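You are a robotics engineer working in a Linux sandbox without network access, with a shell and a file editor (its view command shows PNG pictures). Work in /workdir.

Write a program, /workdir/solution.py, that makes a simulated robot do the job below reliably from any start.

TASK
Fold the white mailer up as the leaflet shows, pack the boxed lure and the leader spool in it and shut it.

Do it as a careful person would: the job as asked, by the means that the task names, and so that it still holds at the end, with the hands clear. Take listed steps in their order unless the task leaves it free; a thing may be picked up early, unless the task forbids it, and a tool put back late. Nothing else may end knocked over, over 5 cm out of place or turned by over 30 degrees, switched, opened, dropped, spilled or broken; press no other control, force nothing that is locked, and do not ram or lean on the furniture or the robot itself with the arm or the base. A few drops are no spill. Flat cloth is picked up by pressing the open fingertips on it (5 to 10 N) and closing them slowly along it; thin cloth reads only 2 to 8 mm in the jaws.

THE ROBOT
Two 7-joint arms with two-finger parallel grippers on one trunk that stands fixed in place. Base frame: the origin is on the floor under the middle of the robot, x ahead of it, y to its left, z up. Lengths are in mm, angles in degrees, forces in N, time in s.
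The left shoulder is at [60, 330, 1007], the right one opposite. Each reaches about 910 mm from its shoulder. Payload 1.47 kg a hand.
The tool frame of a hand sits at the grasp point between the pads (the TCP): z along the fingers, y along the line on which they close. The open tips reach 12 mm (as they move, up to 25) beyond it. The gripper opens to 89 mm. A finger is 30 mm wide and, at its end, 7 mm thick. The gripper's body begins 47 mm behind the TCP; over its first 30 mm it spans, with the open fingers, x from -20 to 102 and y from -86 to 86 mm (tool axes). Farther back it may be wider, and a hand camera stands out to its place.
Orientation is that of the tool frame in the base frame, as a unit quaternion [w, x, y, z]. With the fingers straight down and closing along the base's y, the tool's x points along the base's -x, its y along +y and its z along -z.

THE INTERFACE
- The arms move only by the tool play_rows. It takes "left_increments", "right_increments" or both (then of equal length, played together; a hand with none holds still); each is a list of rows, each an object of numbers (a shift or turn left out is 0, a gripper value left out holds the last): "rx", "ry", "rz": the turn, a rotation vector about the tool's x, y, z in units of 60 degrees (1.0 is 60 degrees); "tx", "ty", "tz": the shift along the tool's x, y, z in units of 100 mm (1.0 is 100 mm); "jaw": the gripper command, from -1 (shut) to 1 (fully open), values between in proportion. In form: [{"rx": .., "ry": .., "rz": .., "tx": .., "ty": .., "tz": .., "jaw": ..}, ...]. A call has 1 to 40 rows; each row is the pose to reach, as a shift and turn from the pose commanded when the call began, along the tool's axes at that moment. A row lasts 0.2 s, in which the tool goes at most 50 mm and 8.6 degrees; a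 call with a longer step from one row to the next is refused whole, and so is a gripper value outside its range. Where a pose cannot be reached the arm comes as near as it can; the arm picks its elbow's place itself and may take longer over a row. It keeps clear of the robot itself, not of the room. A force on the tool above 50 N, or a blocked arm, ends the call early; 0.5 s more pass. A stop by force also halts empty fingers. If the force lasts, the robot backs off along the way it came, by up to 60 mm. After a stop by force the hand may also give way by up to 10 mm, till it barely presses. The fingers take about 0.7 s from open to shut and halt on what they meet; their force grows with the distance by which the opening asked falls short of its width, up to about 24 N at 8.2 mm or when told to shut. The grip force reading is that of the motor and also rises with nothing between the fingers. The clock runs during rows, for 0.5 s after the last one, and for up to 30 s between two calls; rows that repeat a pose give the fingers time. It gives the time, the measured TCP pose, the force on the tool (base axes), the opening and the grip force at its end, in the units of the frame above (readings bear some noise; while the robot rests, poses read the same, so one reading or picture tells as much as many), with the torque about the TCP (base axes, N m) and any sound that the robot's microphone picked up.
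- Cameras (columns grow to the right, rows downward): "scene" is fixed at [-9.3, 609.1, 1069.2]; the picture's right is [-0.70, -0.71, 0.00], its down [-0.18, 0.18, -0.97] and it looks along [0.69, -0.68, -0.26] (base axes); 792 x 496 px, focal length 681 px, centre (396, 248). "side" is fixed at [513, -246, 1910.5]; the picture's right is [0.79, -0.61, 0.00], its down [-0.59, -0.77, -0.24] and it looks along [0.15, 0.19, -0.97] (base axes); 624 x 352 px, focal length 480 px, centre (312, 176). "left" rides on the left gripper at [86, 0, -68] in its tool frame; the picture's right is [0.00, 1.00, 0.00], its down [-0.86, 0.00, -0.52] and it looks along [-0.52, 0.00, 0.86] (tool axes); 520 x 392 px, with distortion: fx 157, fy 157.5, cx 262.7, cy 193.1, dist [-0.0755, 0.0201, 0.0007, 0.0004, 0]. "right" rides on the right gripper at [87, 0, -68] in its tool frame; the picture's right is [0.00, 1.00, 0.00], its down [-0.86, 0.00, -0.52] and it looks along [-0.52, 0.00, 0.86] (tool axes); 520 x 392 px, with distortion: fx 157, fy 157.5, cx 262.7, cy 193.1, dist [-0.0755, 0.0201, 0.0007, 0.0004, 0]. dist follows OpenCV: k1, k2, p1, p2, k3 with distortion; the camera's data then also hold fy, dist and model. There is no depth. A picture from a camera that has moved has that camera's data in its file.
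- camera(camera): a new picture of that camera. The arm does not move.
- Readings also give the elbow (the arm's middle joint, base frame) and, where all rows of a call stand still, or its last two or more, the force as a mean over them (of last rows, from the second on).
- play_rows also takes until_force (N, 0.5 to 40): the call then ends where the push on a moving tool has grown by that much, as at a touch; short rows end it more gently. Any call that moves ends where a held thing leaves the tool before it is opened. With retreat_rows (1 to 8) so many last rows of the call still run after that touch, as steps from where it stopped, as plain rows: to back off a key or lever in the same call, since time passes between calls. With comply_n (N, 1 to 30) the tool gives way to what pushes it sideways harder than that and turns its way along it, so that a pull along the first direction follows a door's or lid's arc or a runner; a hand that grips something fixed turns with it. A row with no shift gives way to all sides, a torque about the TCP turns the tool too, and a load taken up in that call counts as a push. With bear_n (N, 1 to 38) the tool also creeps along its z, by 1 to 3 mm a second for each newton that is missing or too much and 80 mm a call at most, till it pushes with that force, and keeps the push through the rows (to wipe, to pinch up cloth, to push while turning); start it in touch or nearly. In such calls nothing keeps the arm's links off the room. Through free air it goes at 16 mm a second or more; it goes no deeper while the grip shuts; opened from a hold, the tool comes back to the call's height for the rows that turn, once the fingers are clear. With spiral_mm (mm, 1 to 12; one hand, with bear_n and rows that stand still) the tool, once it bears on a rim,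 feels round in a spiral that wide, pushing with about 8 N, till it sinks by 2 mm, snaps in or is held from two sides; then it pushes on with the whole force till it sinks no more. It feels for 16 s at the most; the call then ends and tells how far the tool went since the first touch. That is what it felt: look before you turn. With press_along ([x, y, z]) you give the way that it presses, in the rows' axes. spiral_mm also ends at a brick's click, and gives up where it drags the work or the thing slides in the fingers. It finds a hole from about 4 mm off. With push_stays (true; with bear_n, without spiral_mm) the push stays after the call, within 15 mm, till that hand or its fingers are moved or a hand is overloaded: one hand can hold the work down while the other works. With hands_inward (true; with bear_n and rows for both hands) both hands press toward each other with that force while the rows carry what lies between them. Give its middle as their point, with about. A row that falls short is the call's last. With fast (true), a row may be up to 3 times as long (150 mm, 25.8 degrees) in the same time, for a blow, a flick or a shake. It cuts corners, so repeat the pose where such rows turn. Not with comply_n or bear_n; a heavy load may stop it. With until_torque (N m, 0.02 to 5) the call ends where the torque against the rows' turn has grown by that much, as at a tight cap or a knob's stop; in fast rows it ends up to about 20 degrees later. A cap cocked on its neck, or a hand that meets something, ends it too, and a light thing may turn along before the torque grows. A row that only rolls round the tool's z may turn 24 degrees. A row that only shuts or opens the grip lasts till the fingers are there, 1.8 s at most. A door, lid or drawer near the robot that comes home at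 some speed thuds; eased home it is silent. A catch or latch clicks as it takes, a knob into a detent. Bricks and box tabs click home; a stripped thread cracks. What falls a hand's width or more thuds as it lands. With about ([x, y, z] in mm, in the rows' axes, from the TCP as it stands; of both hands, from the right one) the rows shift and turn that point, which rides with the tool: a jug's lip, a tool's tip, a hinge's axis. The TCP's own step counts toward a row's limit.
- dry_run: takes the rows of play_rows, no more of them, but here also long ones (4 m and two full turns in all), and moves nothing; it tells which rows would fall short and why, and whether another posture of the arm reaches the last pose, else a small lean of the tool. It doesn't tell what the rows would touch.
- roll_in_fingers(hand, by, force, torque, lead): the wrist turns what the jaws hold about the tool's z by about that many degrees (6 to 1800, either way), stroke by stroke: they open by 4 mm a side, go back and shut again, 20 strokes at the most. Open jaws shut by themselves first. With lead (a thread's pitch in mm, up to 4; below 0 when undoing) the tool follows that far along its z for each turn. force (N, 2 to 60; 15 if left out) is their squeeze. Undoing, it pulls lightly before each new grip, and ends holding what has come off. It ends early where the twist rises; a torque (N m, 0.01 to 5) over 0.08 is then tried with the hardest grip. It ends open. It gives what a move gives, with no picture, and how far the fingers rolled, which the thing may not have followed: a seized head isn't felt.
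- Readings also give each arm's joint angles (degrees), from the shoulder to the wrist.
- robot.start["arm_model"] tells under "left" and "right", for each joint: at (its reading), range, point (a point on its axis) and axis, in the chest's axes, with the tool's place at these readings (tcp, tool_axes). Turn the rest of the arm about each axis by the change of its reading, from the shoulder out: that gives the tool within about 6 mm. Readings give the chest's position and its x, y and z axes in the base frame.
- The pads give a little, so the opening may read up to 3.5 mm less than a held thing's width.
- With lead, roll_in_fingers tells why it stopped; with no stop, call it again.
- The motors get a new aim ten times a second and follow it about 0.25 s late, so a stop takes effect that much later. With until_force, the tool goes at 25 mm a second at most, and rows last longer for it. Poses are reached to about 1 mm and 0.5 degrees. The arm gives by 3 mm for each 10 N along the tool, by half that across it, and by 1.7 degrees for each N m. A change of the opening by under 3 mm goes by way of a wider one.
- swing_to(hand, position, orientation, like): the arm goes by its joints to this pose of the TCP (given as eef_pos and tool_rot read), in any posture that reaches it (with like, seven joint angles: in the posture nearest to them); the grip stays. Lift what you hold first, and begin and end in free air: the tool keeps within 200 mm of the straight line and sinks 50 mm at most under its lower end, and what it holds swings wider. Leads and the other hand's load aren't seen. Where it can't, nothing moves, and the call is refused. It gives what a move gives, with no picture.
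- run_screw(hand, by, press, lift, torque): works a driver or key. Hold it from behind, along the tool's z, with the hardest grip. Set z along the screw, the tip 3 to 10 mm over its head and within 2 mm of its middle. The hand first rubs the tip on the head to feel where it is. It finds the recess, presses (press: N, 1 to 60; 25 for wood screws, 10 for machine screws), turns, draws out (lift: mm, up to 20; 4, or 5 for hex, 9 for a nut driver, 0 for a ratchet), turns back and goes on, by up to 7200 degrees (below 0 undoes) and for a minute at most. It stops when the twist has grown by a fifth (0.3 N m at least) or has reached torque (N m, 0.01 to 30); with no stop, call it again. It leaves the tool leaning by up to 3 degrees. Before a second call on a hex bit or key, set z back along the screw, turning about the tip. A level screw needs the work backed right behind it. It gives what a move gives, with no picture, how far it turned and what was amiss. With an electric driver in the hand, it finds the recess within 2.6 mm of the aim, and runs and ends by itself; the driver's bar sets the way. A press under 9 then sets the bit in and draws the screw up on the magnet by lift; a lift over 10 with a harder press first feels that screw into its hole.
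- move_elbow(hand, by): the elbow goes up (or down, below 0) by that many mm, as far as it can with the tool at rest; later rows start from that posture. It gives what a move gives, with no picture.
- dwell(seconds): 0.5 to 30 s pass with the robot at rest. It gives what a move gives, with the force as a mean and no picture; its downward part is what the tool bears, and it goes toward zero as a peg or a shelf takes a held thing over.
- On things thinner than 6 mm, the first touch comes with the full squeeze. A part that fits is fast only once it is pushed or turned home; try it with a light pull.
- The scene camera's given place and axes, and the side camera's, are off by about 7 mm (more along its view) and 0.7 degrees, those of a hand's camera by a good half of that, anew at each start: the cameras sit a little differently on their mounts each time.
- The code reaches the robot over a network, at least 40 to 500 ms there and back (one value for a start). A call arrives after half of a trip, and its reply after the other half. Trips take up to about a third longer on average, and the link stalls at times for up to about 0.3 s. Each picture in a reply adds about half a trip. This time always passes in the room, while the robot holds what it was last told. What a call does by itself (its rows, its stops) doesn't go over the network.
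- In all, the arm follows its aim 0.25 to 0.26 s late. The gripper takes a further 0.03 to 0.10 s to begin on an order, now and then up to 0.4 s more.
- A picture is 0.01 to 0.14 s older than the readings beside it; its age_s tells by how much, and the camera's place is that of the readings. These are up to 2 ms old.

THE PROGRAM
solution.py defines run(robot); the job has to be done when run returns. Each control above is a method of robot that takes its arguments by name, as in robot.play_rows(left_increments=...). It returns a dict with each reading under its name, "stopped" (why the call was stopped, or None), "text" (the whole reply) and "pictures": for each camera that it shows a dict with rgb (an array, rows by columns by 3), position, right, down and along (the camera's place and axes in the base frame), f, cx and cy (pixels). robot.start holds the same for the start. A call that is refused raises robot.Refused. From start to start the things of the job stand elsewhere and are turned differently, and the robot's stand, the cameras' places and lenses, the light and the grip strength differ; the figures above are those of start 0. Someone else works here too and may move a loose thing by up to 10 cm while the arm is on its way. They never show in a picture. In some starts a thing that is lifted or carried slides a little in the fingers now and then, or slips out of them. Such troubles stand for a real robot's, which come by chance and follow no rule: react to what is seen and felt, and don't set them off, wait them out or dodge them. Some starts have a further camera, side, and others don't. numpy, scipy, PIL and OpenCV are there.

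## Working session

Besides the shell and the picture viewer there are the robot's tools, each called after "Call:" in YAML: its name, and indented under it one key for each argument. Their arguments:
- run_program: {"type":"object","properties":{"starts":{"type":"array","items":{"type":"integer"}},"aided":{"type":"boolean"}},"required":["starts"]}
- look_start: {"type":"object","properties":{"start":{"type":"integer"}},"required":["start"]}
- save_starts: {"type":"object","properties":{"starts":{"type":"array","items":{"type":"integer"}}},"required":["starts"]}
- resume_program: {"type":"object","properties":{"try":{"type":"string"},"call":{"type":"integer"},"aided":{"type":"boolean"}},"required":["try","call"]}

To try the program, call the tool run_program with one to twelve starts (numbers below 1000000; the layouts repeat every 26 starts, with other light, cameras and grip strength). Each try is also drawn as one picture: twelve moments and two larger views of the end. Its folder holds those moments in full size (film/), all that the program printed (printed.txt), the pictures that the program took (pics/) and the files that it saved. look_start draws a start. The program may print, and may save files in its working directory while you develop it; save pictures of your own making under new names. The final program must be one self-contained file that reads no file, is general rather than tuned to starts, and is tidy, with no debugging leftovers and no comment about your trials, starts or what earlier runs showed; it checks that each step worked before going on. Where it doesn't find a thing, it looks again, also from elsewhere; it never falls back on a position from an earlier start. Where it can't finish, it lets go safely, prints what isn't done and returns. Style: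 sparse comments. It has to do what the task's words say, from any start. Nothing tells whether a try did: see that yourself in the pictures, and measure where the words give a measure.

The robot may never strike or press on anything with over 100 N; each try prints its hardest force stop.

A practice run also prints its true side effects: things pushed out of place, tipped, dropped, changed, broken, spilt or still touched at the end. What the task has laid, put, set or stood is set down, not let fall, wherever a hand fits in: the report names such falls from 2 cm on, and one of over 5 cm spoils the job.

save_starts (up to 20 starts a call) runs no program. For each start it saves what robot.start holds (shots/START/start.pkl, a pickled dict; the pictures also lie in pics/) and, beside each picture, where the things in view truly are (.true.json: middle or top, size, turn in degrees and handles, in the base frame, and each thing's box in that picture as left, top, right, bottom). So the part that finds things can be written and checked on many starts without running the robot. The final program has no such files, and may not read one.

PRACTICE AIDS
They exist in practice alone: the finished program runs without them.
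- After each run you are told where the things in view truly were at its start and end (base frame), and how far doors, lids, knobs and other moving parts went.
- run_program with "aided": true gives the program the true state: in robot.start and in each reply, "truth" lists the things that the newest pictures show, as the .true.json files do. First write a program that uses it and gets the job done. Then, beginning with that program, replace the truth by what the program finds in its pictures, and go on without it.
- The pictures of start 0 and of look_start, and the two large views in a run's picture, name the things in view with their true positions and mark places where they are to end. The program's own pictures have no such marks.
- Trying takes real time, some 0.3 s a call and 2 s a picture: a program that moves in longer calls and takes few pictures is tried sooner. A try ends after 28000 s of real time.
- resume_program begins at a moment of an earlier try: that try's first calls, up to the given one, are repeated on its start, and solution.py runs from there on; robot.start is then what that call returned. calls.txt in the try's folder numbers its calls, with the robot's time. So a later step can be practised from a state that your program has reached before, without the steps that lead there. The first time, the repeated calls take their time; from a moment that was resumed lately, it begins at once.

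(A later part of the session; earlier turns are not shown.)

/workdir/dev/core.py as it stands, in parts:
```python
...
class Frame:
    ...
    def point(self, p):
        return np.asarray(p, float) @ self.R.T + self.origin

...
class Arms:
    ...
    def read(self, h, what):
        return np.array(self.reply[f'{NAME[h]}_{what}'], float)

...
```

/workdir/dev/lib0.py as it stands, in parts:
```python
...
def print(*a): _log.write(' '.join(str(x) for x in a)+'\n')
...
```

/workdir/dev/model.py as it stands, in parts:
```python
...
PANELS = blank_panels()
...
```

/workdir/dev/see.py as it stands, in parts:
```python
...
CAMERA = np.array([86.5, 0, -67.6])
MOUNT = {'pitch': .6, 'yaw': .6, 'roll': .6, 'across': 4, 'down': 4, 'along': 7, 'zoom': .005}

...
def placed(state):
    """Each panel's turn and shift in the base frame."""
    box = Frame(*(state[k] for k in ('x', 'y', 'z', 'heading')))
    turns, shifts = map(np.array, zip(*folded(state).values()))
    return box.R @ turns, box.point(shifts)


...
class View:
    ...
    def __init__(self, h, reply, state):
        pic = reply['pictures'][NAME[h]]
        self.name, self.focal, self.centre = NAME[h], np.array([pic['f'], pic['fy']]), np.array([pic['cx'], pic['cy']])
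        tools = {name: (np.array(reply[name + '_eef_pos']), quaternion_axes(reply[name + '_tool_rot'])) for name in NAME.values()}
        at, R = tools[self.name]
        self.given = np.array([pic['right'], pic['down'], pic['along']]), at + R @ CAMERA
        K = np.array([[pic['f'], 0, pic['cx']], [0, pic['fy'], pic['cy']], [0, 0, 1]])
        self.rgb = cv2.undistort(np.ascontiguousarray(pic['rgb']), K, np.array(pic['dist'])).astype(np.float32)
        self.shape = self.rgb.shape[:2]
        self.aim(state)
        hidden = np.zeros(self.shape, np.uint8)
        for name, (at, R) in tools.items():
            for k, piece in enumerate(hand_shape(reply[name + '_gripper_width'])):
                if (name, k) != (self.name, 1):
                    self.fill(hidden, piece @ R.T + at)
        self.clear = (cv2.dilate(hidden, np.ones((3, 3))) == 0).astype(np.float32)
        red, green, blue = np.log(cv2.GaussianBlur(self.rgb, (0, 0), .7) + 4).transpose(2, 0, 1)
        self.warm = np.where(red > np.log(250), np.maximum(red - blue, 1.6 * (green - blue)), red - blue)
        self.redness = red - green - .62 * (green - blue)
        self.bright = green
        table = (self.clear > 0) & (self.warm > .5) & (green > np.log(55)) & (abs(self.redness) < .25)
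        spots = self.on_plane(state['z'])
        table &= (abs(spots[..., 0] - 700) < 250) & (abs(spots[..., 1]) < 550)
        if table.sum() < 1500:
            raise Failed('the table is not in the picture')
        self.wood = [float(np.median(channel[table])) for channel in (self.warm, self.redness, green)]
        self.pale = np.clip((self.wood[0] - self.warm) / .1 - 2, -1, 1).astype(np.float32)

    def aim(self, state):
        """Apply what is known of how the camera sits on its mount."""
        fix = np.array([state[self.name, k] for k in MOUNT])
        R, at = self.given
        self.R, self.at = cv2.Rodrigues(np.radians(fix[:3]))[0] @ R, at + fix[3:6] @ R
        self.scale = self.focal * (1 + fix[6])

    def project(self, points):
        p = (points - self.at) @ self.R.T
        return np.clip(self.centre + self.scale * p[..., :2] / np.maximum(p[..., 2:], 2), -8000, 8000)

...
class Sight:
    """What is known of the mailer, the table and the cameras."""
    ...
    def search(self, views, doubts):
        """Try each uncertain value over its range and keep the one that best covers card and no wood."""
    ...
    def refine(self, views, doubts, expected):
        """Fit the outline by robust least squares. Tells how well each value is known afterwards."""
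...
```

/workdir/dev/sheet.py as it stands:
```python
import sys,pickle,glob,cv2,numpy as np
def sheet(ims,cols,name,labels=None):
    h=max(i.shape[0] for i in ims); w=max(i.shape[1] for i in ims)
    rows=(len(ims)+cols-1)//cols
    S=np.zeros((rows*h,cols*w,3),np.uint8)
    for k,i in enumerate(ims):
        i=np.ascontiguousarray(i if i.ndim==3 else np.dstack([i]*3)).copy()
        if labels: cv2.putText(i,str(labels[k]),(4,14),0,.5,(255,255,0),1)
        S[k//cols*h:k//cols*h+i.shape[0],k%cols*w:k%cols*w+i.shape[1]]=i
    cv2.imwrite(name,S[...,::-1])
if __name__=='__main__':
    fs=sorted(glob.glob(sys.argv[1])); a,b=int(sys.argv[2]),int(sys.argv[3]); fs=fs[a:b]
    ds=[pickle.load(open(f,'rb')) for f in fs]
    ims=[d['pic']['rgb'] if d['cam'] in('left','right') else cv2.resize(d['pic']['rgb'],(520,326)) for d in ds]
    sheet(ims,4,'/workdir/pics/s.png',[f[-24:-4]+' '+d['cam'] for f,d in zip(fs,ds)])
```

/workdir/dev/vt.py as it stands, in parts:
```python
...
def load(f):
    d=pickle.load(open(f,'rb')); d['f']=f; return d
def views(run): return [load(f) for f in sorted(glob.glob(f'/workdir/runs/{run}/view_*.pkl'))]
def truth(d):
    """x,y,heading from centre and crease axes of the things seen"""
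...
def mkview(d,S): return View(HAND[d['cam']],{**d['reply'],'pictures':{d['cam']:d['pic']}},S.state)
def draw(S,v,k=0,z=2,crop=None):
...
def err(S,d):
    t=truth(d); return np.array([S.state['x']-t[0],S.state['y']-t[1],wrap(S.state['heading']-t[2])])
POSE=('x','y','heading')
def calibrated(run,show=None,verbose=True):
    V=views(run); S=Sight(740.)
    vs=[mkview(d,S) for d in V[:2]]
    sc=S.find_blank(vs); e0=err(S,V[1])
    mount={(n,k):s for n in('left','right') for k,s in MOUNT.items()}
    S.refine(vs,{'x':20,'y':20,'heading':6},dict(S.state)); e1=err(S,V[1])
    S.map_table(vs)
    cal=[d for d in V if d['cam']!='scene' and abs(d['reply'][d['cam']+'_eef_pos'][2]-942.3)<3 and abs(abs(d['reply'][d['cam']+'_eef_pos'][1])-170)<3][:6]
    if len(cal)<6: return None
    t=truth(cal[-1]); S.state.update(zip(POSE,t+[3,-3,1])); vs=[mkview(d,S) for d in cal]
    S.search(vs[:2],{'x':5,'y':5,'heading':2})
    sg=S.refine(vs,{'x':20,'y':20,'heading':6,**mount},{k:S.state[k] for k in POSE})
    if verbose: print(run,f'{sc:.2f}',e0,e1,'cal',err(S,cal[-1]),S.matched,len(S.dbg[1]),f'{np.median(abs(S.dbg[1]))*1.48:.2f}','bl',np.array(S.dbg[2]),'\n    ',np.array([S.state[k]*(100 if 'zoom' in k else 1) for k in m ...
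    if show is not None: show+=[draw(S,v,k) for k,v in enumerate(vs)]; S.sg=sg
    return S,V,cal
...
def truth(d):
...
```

View /workdir/pics/s.png

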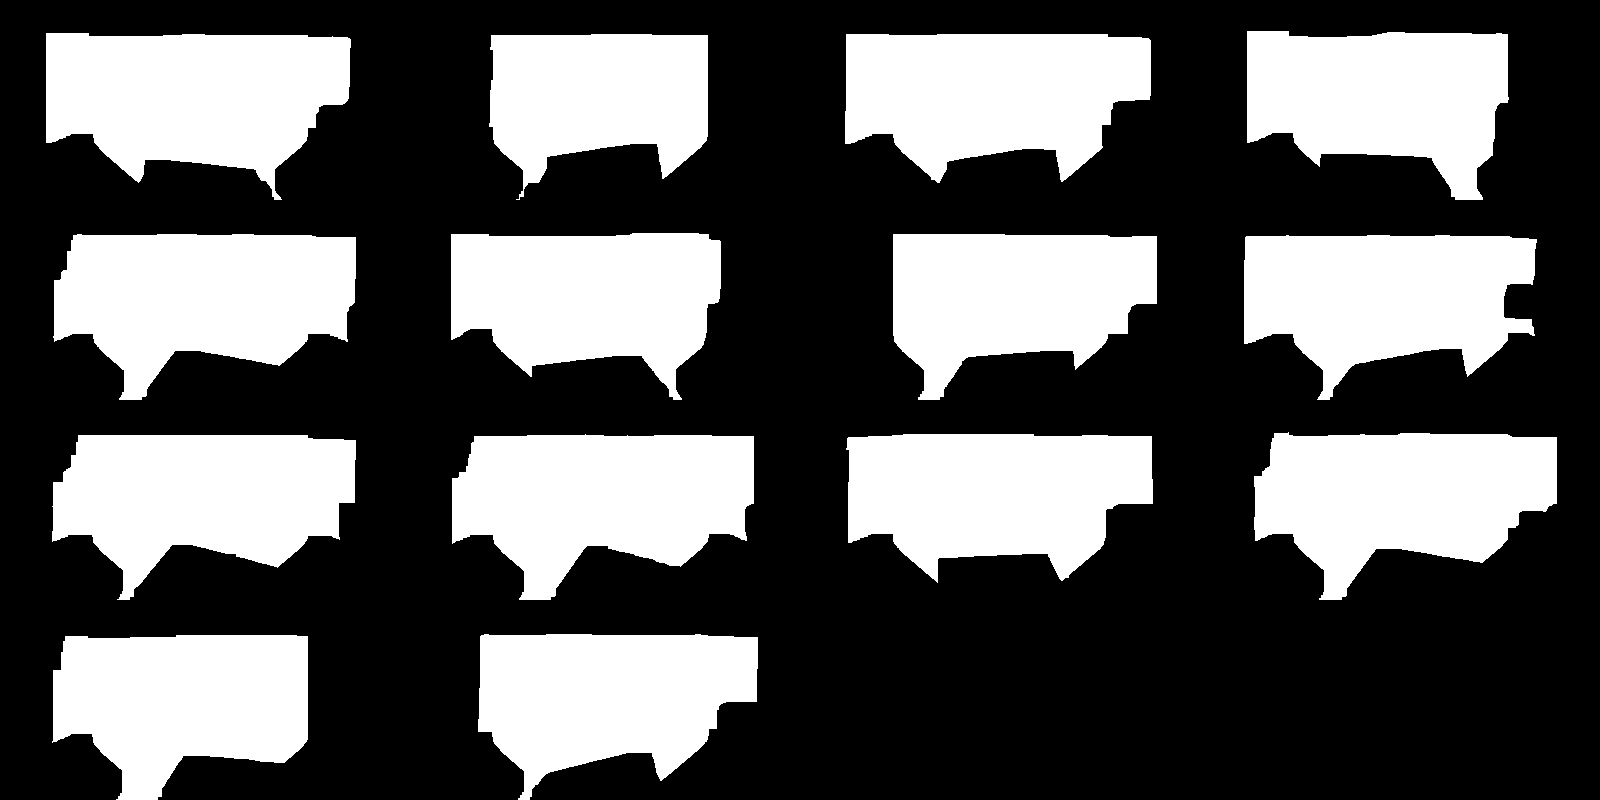

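```bash
cd /workdir/dev; python3 - <<'E'
s=open('see.py').read()
s=s.replace(", 'zoom': .005}","}").replace("        self.scale = self.focal * (1 + fix[6])\n","").replace("self.scale","self.focal").replace("fix[3:6]","fix[3:]")
open('see.py','w').write(s)
s=open('vt.py').read()
s=s.replace("*(100 if 'zoom' in k else 1)","")
open('vt.py','w').write(s)
E
cat > /tmp/c.py <<'E'
import sys,time; sys.path.insert(0,'/workdir/dev')
from vt import *
np.set_printoptions(precision=1)
C=pickle.load(open('/tmp/cal.pkl','rb')); rng=np.random.default_rng(0)
run=sys.argv[1]; ims=[];lab=[]
for d in views(run)[11:]:
    if d['cam']=='scene' or len([n for n in d['seen'] if 'mailer' in n])<4: continue
    S=Sight(740.); S.state.update({k:v for k,v in C[run][0].items() if k in S.state}); S.bare=C[run][1]
    S.state.update(zip(POSE,truth(d)+rng.normal(0,1,3)*[3,3,1.5]))
    doubts={'x':4,'y':4,'heading':2}
    for k in PANELS:
        if k=='floor': continue
        a=d['ang'].get(k,0); S.state[k]=a
        if abs(a)>3 or k=='lid': doubts[k]=8; S.state[k]=a+rng.normal(0,5)
        if k[-3:] in('top','ner','ter') and d['ang'].get(k.split()[0]+' outer',0)>80: doubts.pop(k,0); S.state[k]=a
    exp=dict(S.state); t=time.time()
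    try: v=mkview(d,S)
    except Failed: continue
    S.search([v],doubts); e0=err(S,d); sg=S.refine([v],doubts,exp)
    print(d['f'][-7:-4],d['cam'],e0,err(S,d),np.array([sg[k] for k in POSE]),S.matched,len(S.dbg[1]),f'{time.time()-t:.1f}s',' '.join(f"{k[0]+''.join(w[0] for w in k.split()[1:])}{S.state[k]-d['ang'][k]:+.0f}({sg[k]:.0f})" for k in doubts if k in PANELS))
    ims.append(draw(S,v,0,3,(500,480))); lab.append(d['f'][-7:-4])
sheet(ims[:16],4,'/workdir/pics/s.png',lab); sheet(ims[16:],4,'/workdir/pics/s1.png',lab[16:])
E
python3 /tmp/c.py 056_start116
```

```text
032 right [-3.  -2.8  1. ] [ 0.2  0.  -0.1] [0.4 0.7 0.1] 32 37 0.5s l+1(8)
037 left [-2.   2.1 -0. ] [-0.6 -0.5  0.1] [0.4 0.4 0.1] 126 129 0.5s f+6(8) l-0(1)
053 left [0.6 0.1 0.1] [ 0.7 -0.3  0. ] [0.5 0.3 0.2] 99 103 0.8s f-12(8) b+0(1) l-0(1)
064 right [ 2.2 -0.  -0.5] [-0.7 -0.8  0.3] [1.5 0.6 0.5] 80 85 1.0s f+1(6) b+3(2) l-4(3) lbe+7(8) rbe+1(2)
069 right [-0.9  0.1  0.1] [ 0.5 -1.  -0. ] [1.3 0.6 0.5] 93 99 0.9s f+1(2) b+4(2) l-6(3) lbe+1(8) rbe+0(2)
074 right [-2.6  1.5  0.8] [ 0.5 -0.1  0.1] [0.6 0.6 0.2] 125 143 1.0s f+0(7) b+2(1) l-3(2) lbe-1(8) rbe+3(2)
083 right [-3.5 -1.4  1.3] [0.4 0.2 0. ] [0.4 0.3 0.1] 149 177 1.2s f+0(1) b+2(1) l-3(1) lbe-1(8) rfe+9(8) rbe+10(8)
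094 right [ 1.4  4.5 -0.2] [ 0.9  1.4 -0.1] [0.2 0.5 0.1] 199 257 1.7s f-3(1) b-0(0) l-2(0) lbe+1(1) rfe+2(8) rbe+1(8) ro+2(1) rt-6(5) ri+2(5)
110 left [ 6.3 -2.3  1.6] [-0.  -0.4 -0.2] [1.3 0.6 0.4] 102 111 1.2s f-2(8) b+2(1) l-4(2) lbe-1(1) rfe+7(8) rbe+3(8)
117 left [ 3.  -2.9  1.7] [ 1.  -1.   0.2] [1.2 0.6 0.4] 103 113 1.1s f-6(8) b+1(1) l-2(2) lbe-0(1) rfe+10(8) rbe+1(8)
126 left [1.  0.1 0.4] [ 0.2 -0.2 -0.1] [0.8 0.3 0.3] 105 126 1.1s f+6(8) b+1(1) l-1(2) lfe-1(8) lbe+9(8) rfe-2(8) rbe-4(8)
137 left [ 1.8 -8.8  0.4] [-0.1 -2.5 -0. ] [0.2 0.4 0.1] 209 286 1.8s f-3(1) b+0(0) l-1(0) lfe-5(8) lbe+3(8) lo-1(1) lt-6(5) li+4(5) rfe-11(8) rbe+3(8)
156 left [-0.4 -1.1 -3.9] [ 0.7 -1.6 -0.6] [1.  0.9 0.5] 113 127 1.3s f+10(6) b+0(1) l-1(2) lfe+2(5) lbe+3(8) rfe-1(8) rbe-4(8)
157 right [7.7 1.9 3.4] [-3.6 -0.2  0.7] [3.4 1.6 1.2] 28 31 1.1s f+2(8) b+3(4) l-6(4) lfe+5(8) lbe+7(8) rfe+2(8) rbe+2(8)
162 left [ 0.1 -2.7  0.2] [-1.2 -1.9 -0.2] [0.5 0.7 0.3] 95 143 1.3s f-9(4) b+8(5) l-1(8) lfe+0(8) lbe-5(6) rfe+2(8) rbe-1(8)
169 left [-0.9 -1.6  0.6] [-0.6 -0.9 -0.3] [0.4 0.7 0.3] 119 177 1.4s f-0(1) b+1(8) l+0(8) lfe-6(2) lbe+8(8) rfe+5(8) rbe+2(8)
172 left [ 1.1 -4.8  0. ] [ 0.8 -4.8 -0.7] [1.2 1.4 0.9] 72 85 1.4s f+4(4) b-5(8) l+3(8) lfe-3(7) lbe-2(8) rfe+2(8) rbe-2(8)
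176 right [-11.2   2.8   0.5] [-1.8  0.4  1. ] [3.5 1.6 1.2] 28 32 1.2s f-6(8) b+2(4) l-4(4) lfe+3(8) lbe-3(8) rfe+4(8) rbe-2(8)
191 left [ 9.7  1.4 -0.1] [ 3.8  0.7 -0.2] [3.  0.2 0.1] 67 82 1.4s f-3(3) b+2(3) l-1(4) lfe+3(8) lbe-0(8) rfe-0(8) rbe-12(7)
198 right [-0.5  4.2  2.3] [0.6 2.2 0.7] [0.6 1.7 0.4] 71 102 1.4s f-2(8) b+1(1) l-3(8) lfe-7(8) lbe+7(8) rfe-9(8) rbe-5(8)
205 right [-0.2  2.2  0.3] [-0.5  2.9 -0.1] [0.4 0.5 0.2] 116 147 1.3s f+0(1) b-1(1) l-2(8) lfe+13(8) lbe-1(8) rfe+5(8) rbe-5(8)
210 right [-6.1 -3.1  3.3] [-0.4 -2.3  2.8] [3.8 0.9 0.8] 7 9 1.1s f-4(8) b+4(3) l-2(7) lfe-2(8) lbe-0(8) rfe-7(8) rbe-4(8)
214 right [-22.6   3.1   0.5] [-4.  -2.9 -0. ] [4. 4. 2.] 0 0 1.2s f+0(8) b-4(8) l-6(8) lfe+7(8) lbe+2(8) rfe-15(8) rbe+1(8)
218 left [ 2.2 -2.7  0.8] [ 1.8 -2.3 -0.2] [1.  0.9 0.5] 121 140 1.4s f+6(6) b+1(1) l-2(2) lfe-1(5) lbe-8(2) rfe+6(8) rbe+3(8)
223 right [-0.1  1.6 -0.9] [ 0.6 -0.1  0. ] [0.3 0.2 0.2] 85 116 1.5s f-1(1) b+1(3) l-2(8) lfe-2(8) lbe+6(8) rfe-17(1) rbe-1(8)
226 right [0.3 3.7 1.5] [ 0.5  2.4 -0.5] [1.4 1.3 0.9] 76 105 1.4s f+6(2) b-1(3) l+1(4) lfe-2(8) lbe+0(8) rfe+3(8) rbe-1(8)
231 right [4.8 3.6 3.4] [-1.6  4.8 -2.4] [1.4 1.9 1. ] 39 45 1.1s f-5(8) b-5(3) l+3(4) lfe+1(8) lbe-1(8) rfe+8(8) rbe+3(8)
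235 right [4.8 4.4 0.8] [-0.5  4.7 -0.4] [0.8 1.2 0.4] 85 100 1.0s f-6(3) b-2(2) l+2(4) lfe+5(8) lbe-7(8) rfe-4(8) rbe-5(8)
246 left [ 4.4 -0.1 -1.6] [ 1.9 -2.7 -0.1] [0.6 0.6 0.4] 140 169 1.3s f+3(2) b+0(1) l+0(2) lfe-2(3) lbe+4(8) rfe-5(8) rbe-7(8) rw-4(8)
251 left [ 2.3 -1.9 -2. ] [ 2.  -2.4 -0.4] [1.1 0.8 0.7] 91 105 1.2s f+3(6) b+0(1) l+0(2) lfe-2(5) lbe-8(6) rfe-5(8) rbe+2(8) rw+2(8)
263 left [6.4 0.4 3.4] [8.6 0.2 4.8] [0.5 0.8 0.2] 153 209 1.2s f-12(3) b+0(0) l-2(1) t+1(8) lfe+0(8) lbe+5(8) lw-2(6) rfe-3(8) rbe+5(8) rw+6(8)
273 right [-2.4 17.5 -0.8] [-0.8  1.1  0.9] [0.9 2.8 0.5] 95 123 1.3s f-2(3) b+2(2) l-1(3) t+5(8) lfe-5(8) lbe+10(8) lw-4(8) rfe+5(8) rbe-7(8) rw+9(8)
297 left [4.  0.7 3. ] [ 2.7 -0.4  1.1] [0.5 0.5 0.3] 131 189 1.3s f-2(1) b+1(1) l+0(1) t-0(8) lfe+3(8) lbe-4(1) lw+2(8) rfe-2(8) rbe-4(8) rw-2(8)
298 right [ 1.7  9.2 -3.6] [-1.2 -2.7 -0.2] [0.7 2.5 0.4] 158 166 1.1s f+4(7) b-2(1) l+2(1) t-2(2) lfe-1(8) lbe-1(8) lw+2(8) rfe+8(8) rbe+1(8) rw+7(8)
```

View /workdir/pics/s.png

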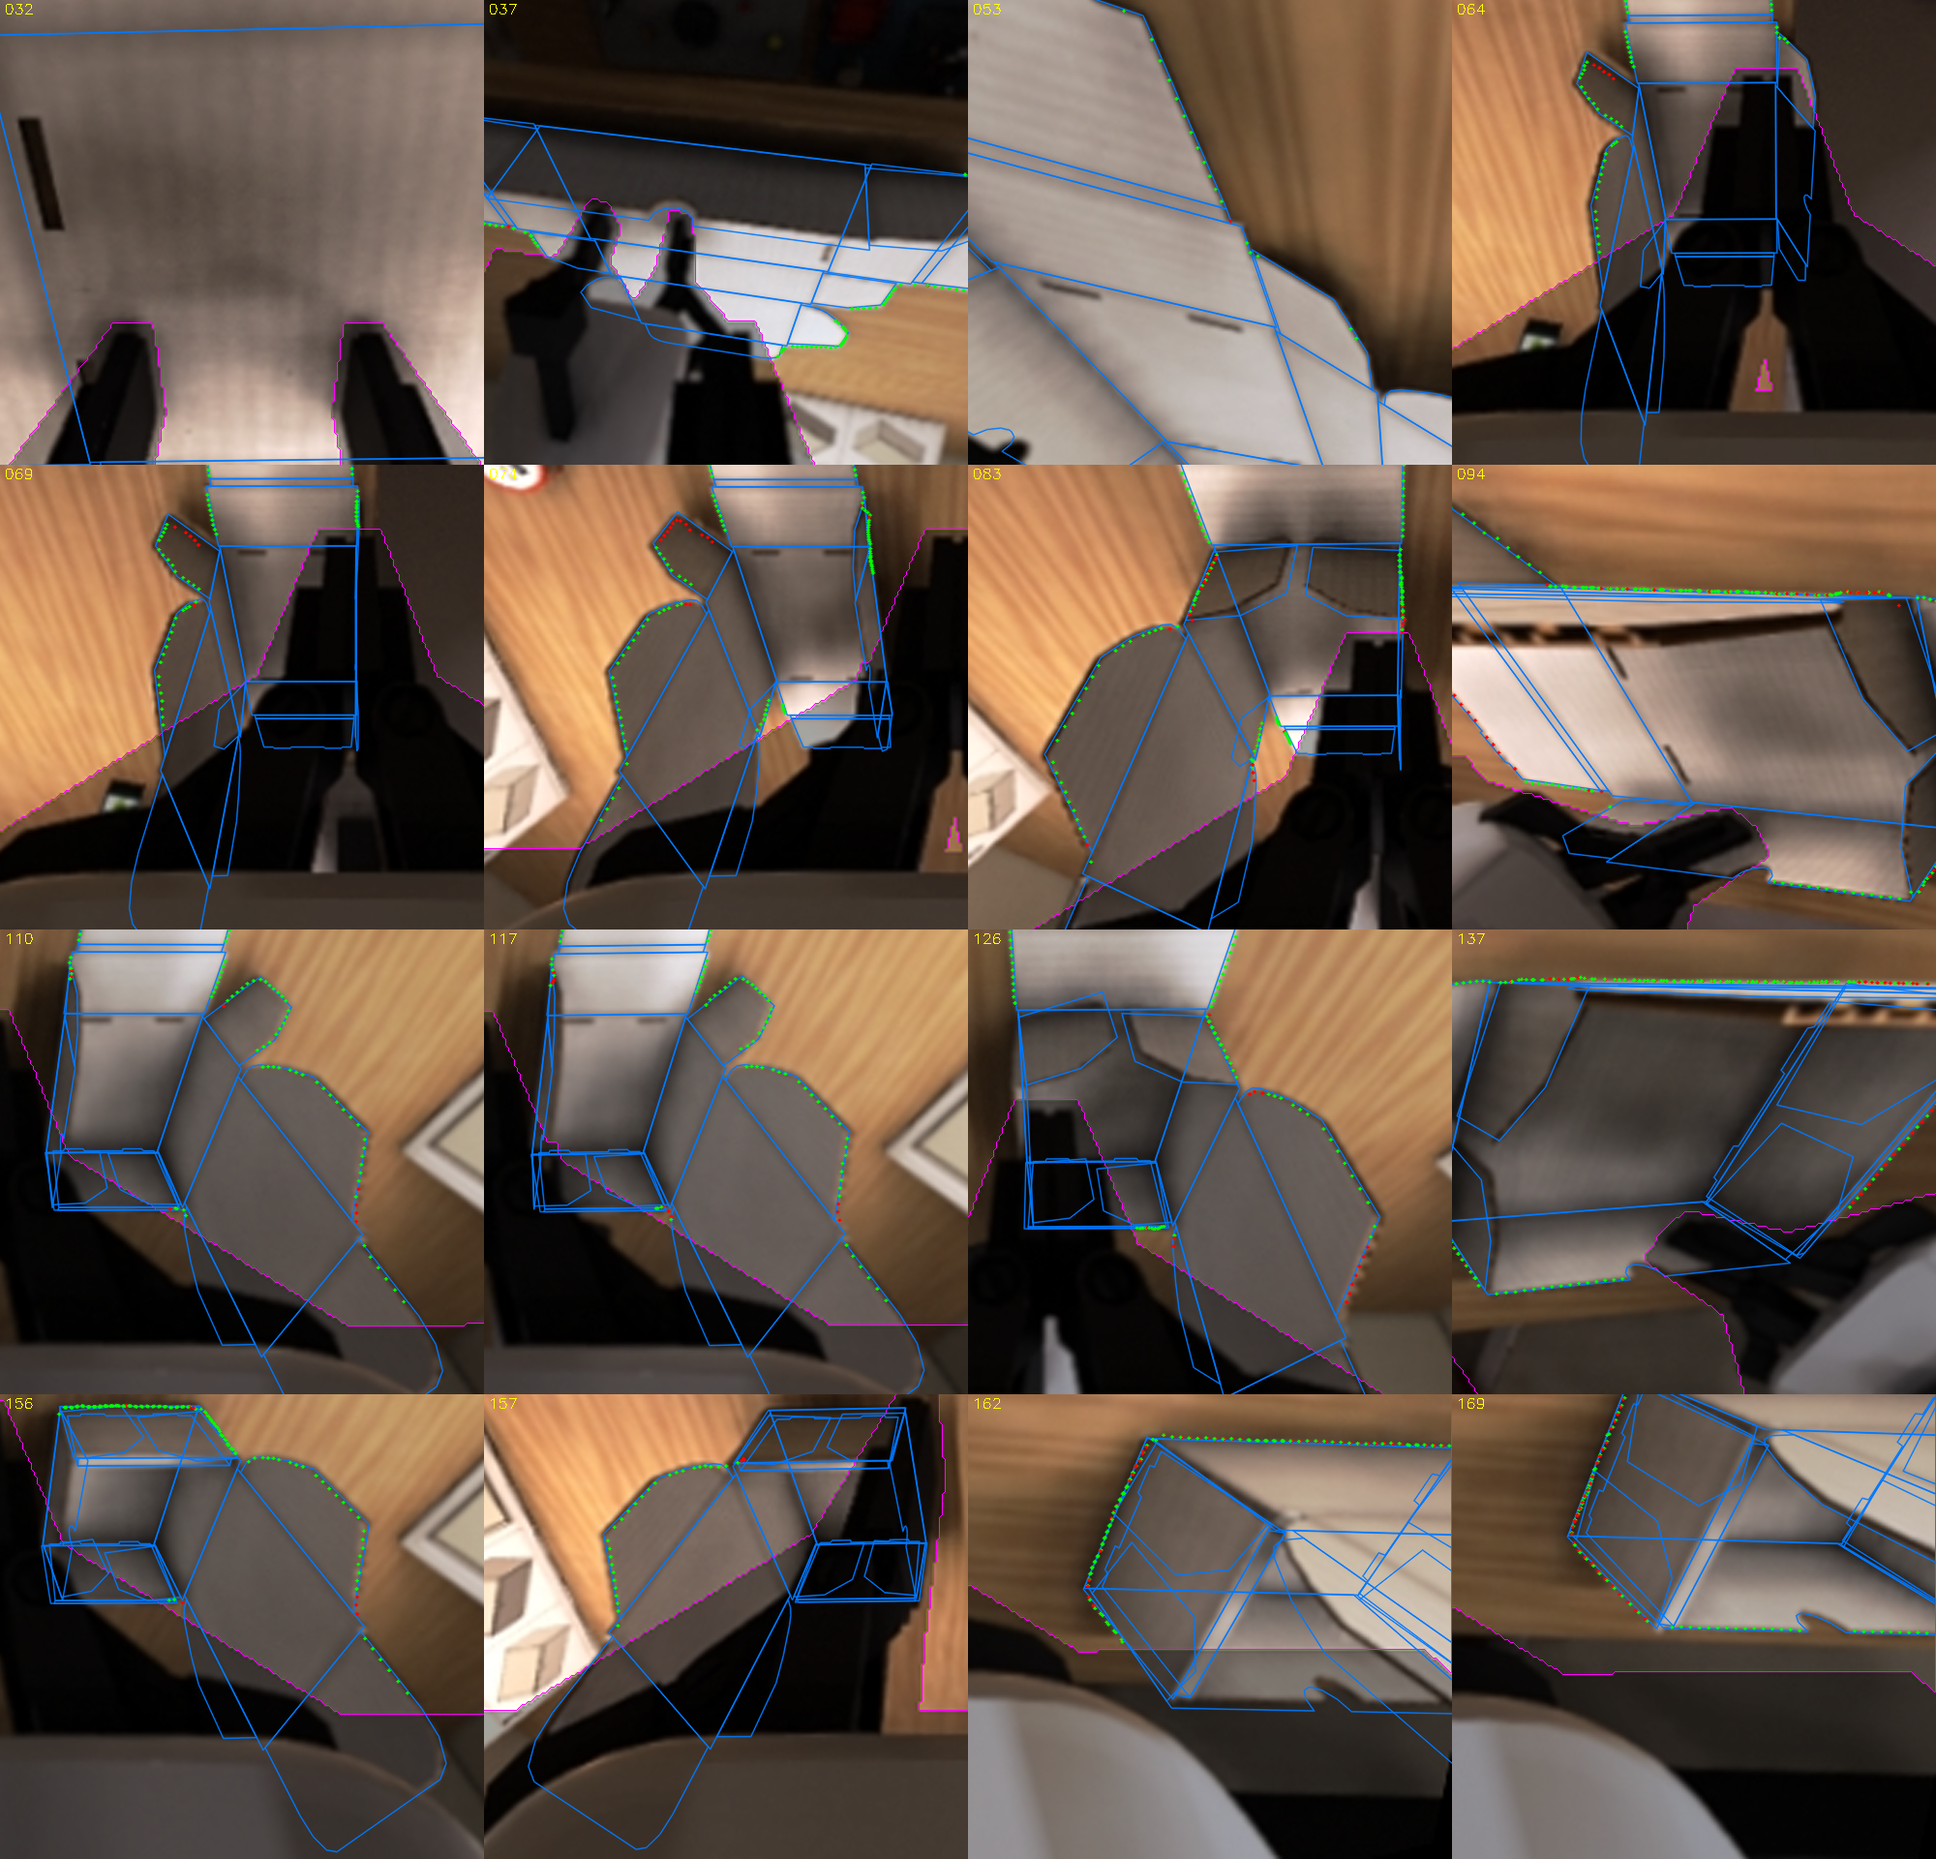

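View /workdir/pics/s1.png

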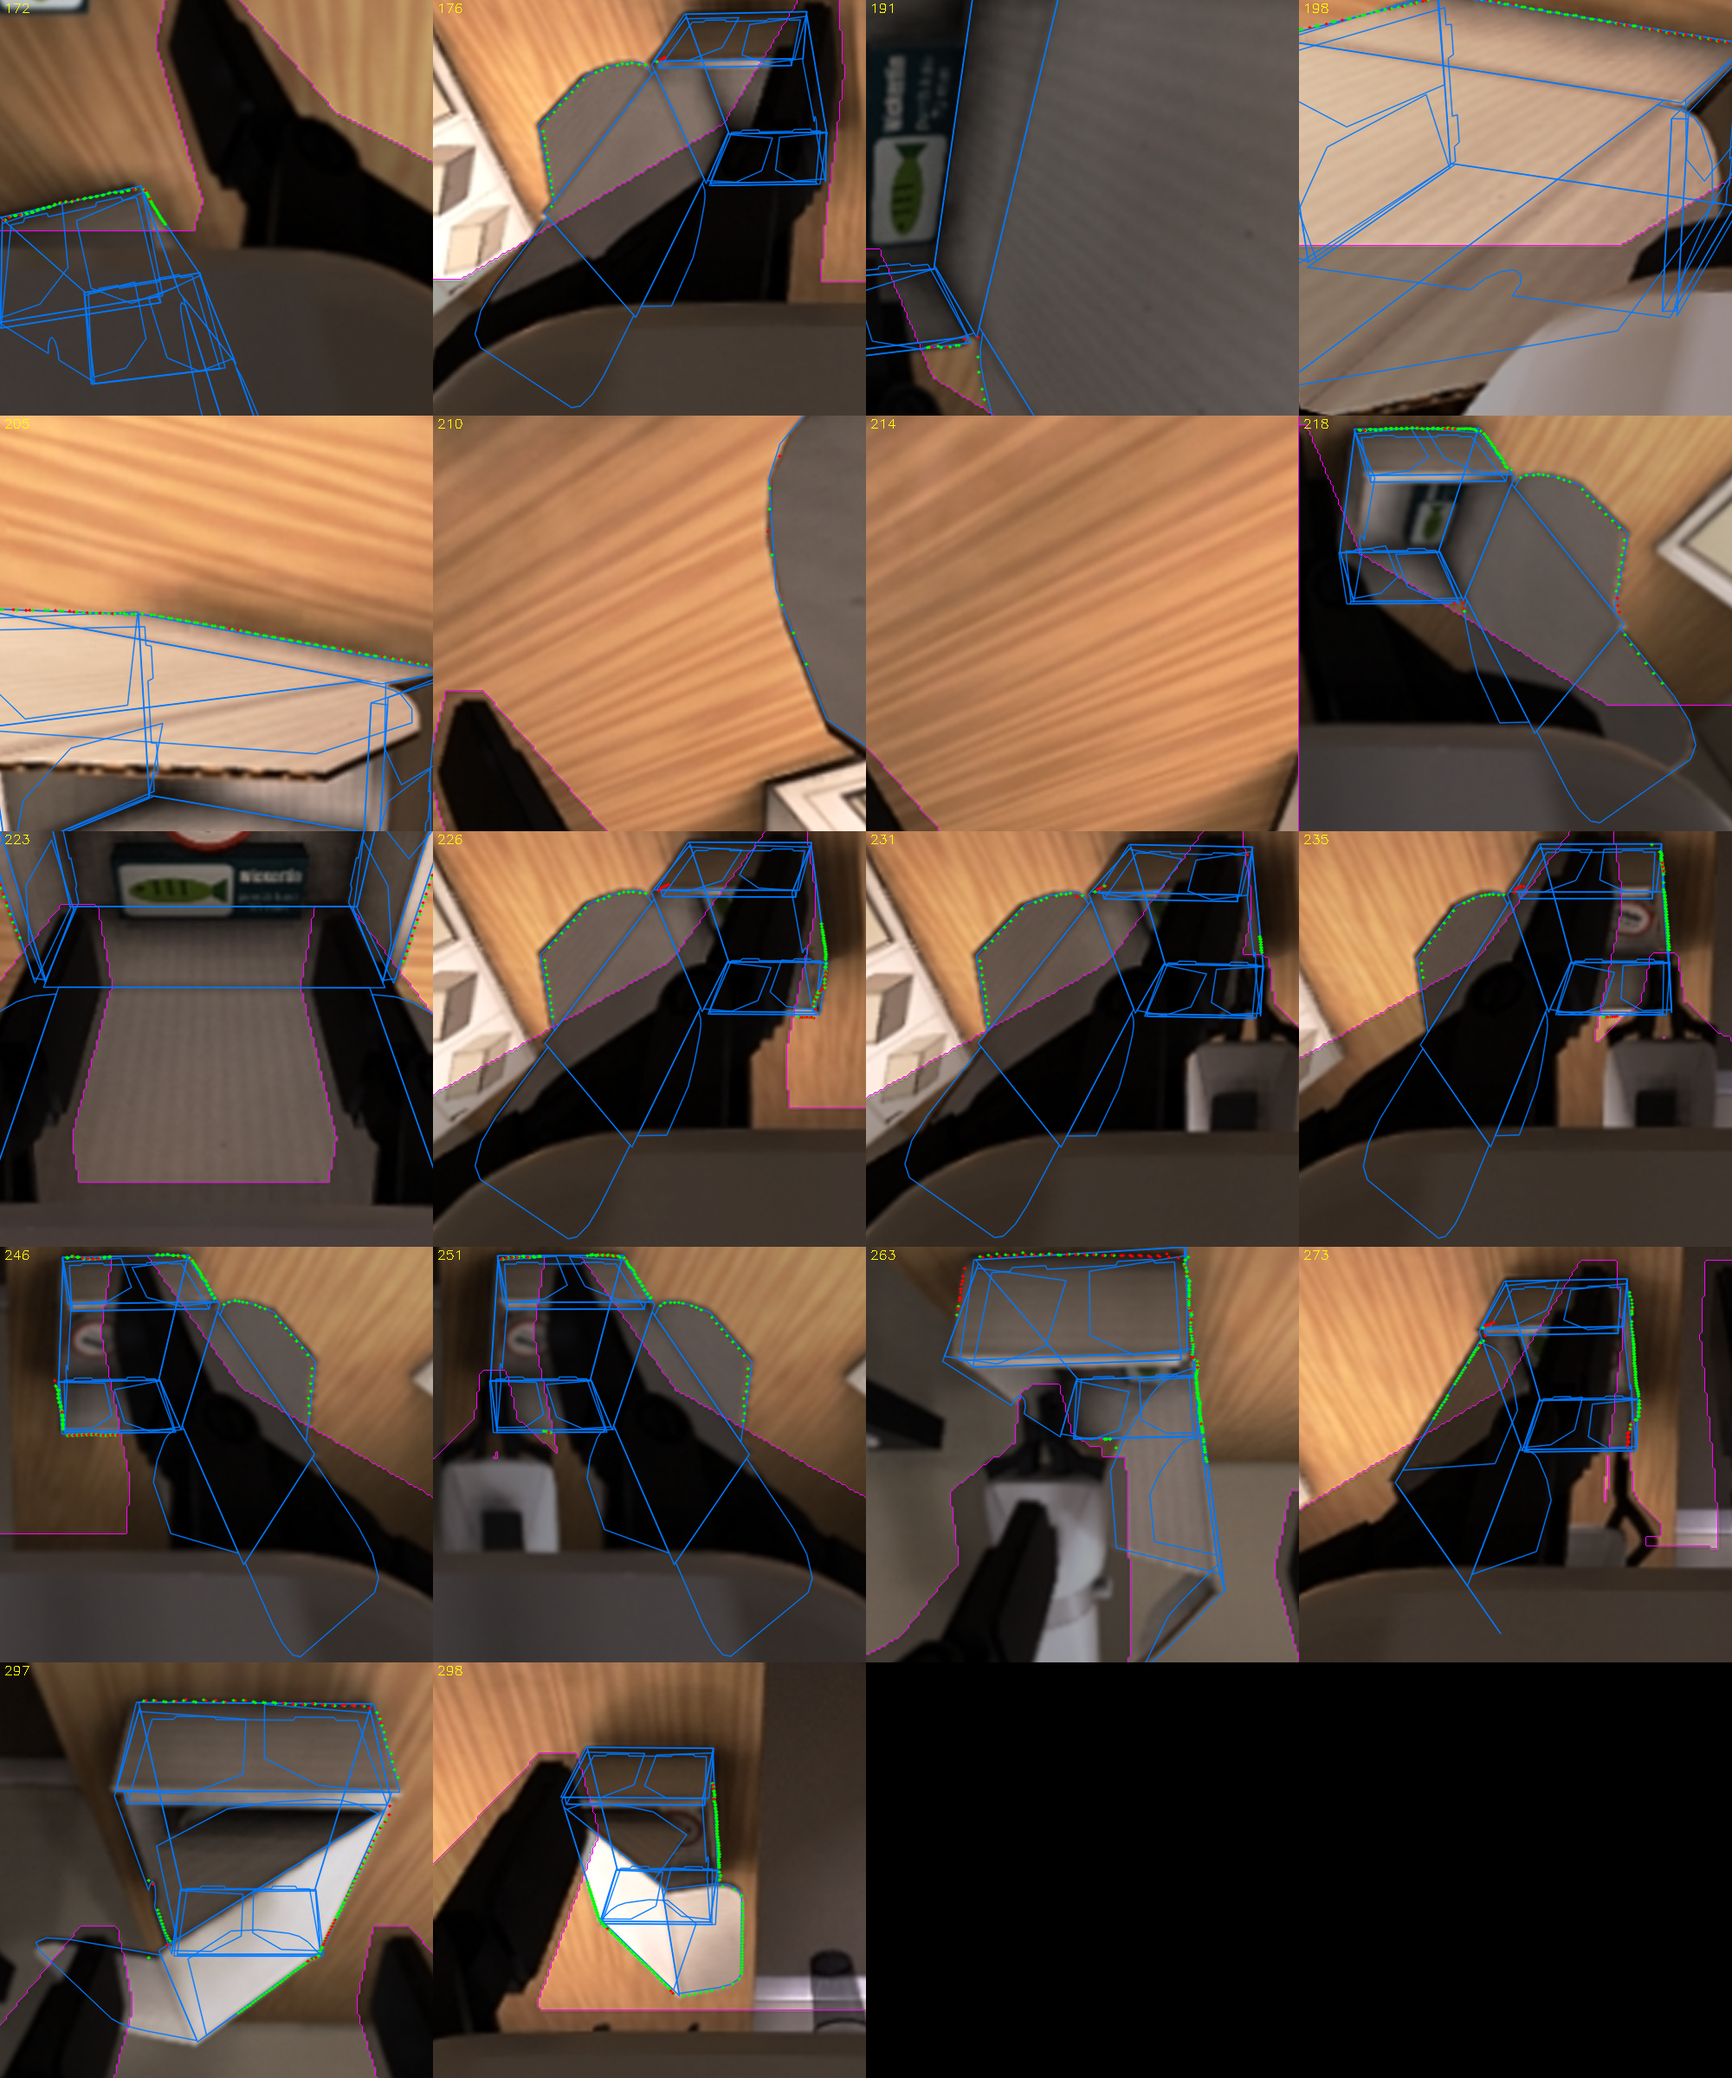

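```bash
cd /workdir/dev; cat > /tmp/d.py <<'E'
import sys,time; sys.path.insert(0,'/workdir/dev')
from vt import *
C=pickle.load(open('/tmp/cal.pkl','rb')); ims=[]
for run,n in (('056_start116',263),('056_start110',235),('056_start110',269),('056_start116',156)):
    d=load(f'/workdir/runs/{run}/view_{n}.pkl')
    S=Sight(740.); S.state.update({k:v for k,v in C[run][0].items() if k in S.state}); S.state.update(zip(POSE,truth(d))); S.state.update(d['ang'])
    v=mkview(d,S); c=np.int32(v.project(Frame(*truth(d)[:2],740,truth(d)[2]).point([0,70,45]))); z=5; x0,y0=c[0]-66,c[1]-50
    a=np.uint8(255*(v.rgb/255)**.6); b=cv2.applyColorMap(np.uint8(np.clip((v.warm-v.wood[0])/1+.8,0,1)*255),cv2.COLORMAP_TURBO)[...,::-1]
    for k,im in enumerate((a,b,a)):
        im=cv2.resize(np.ascontiguousarray(im[y0:y0+100,x0:x0+132]),None,fx=z,fy=z,interpolation=cv2.INTER_CUBIC)
        if k:
            for R,t,cc,nm in zip(*placed(S.state),CORNERS,PANELS):
                if 'ear' in nm or 'inner' in nm or nm=='floor': continue
                cv2.polylines(im,[np.int32(((v.project((cc-[0,0,1.4])@R.T+t)-[x0,y0]+.5)*z-.5)*16)],True,(255,255,255) if k==1 else (0,100,255),1,cv2.LINE_AA,4)
        ims.append(im)
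sheet(ims,3,'/workdir/pics/s.png')
E
python3 /tmp/d.py
```

```text
(no output)
```

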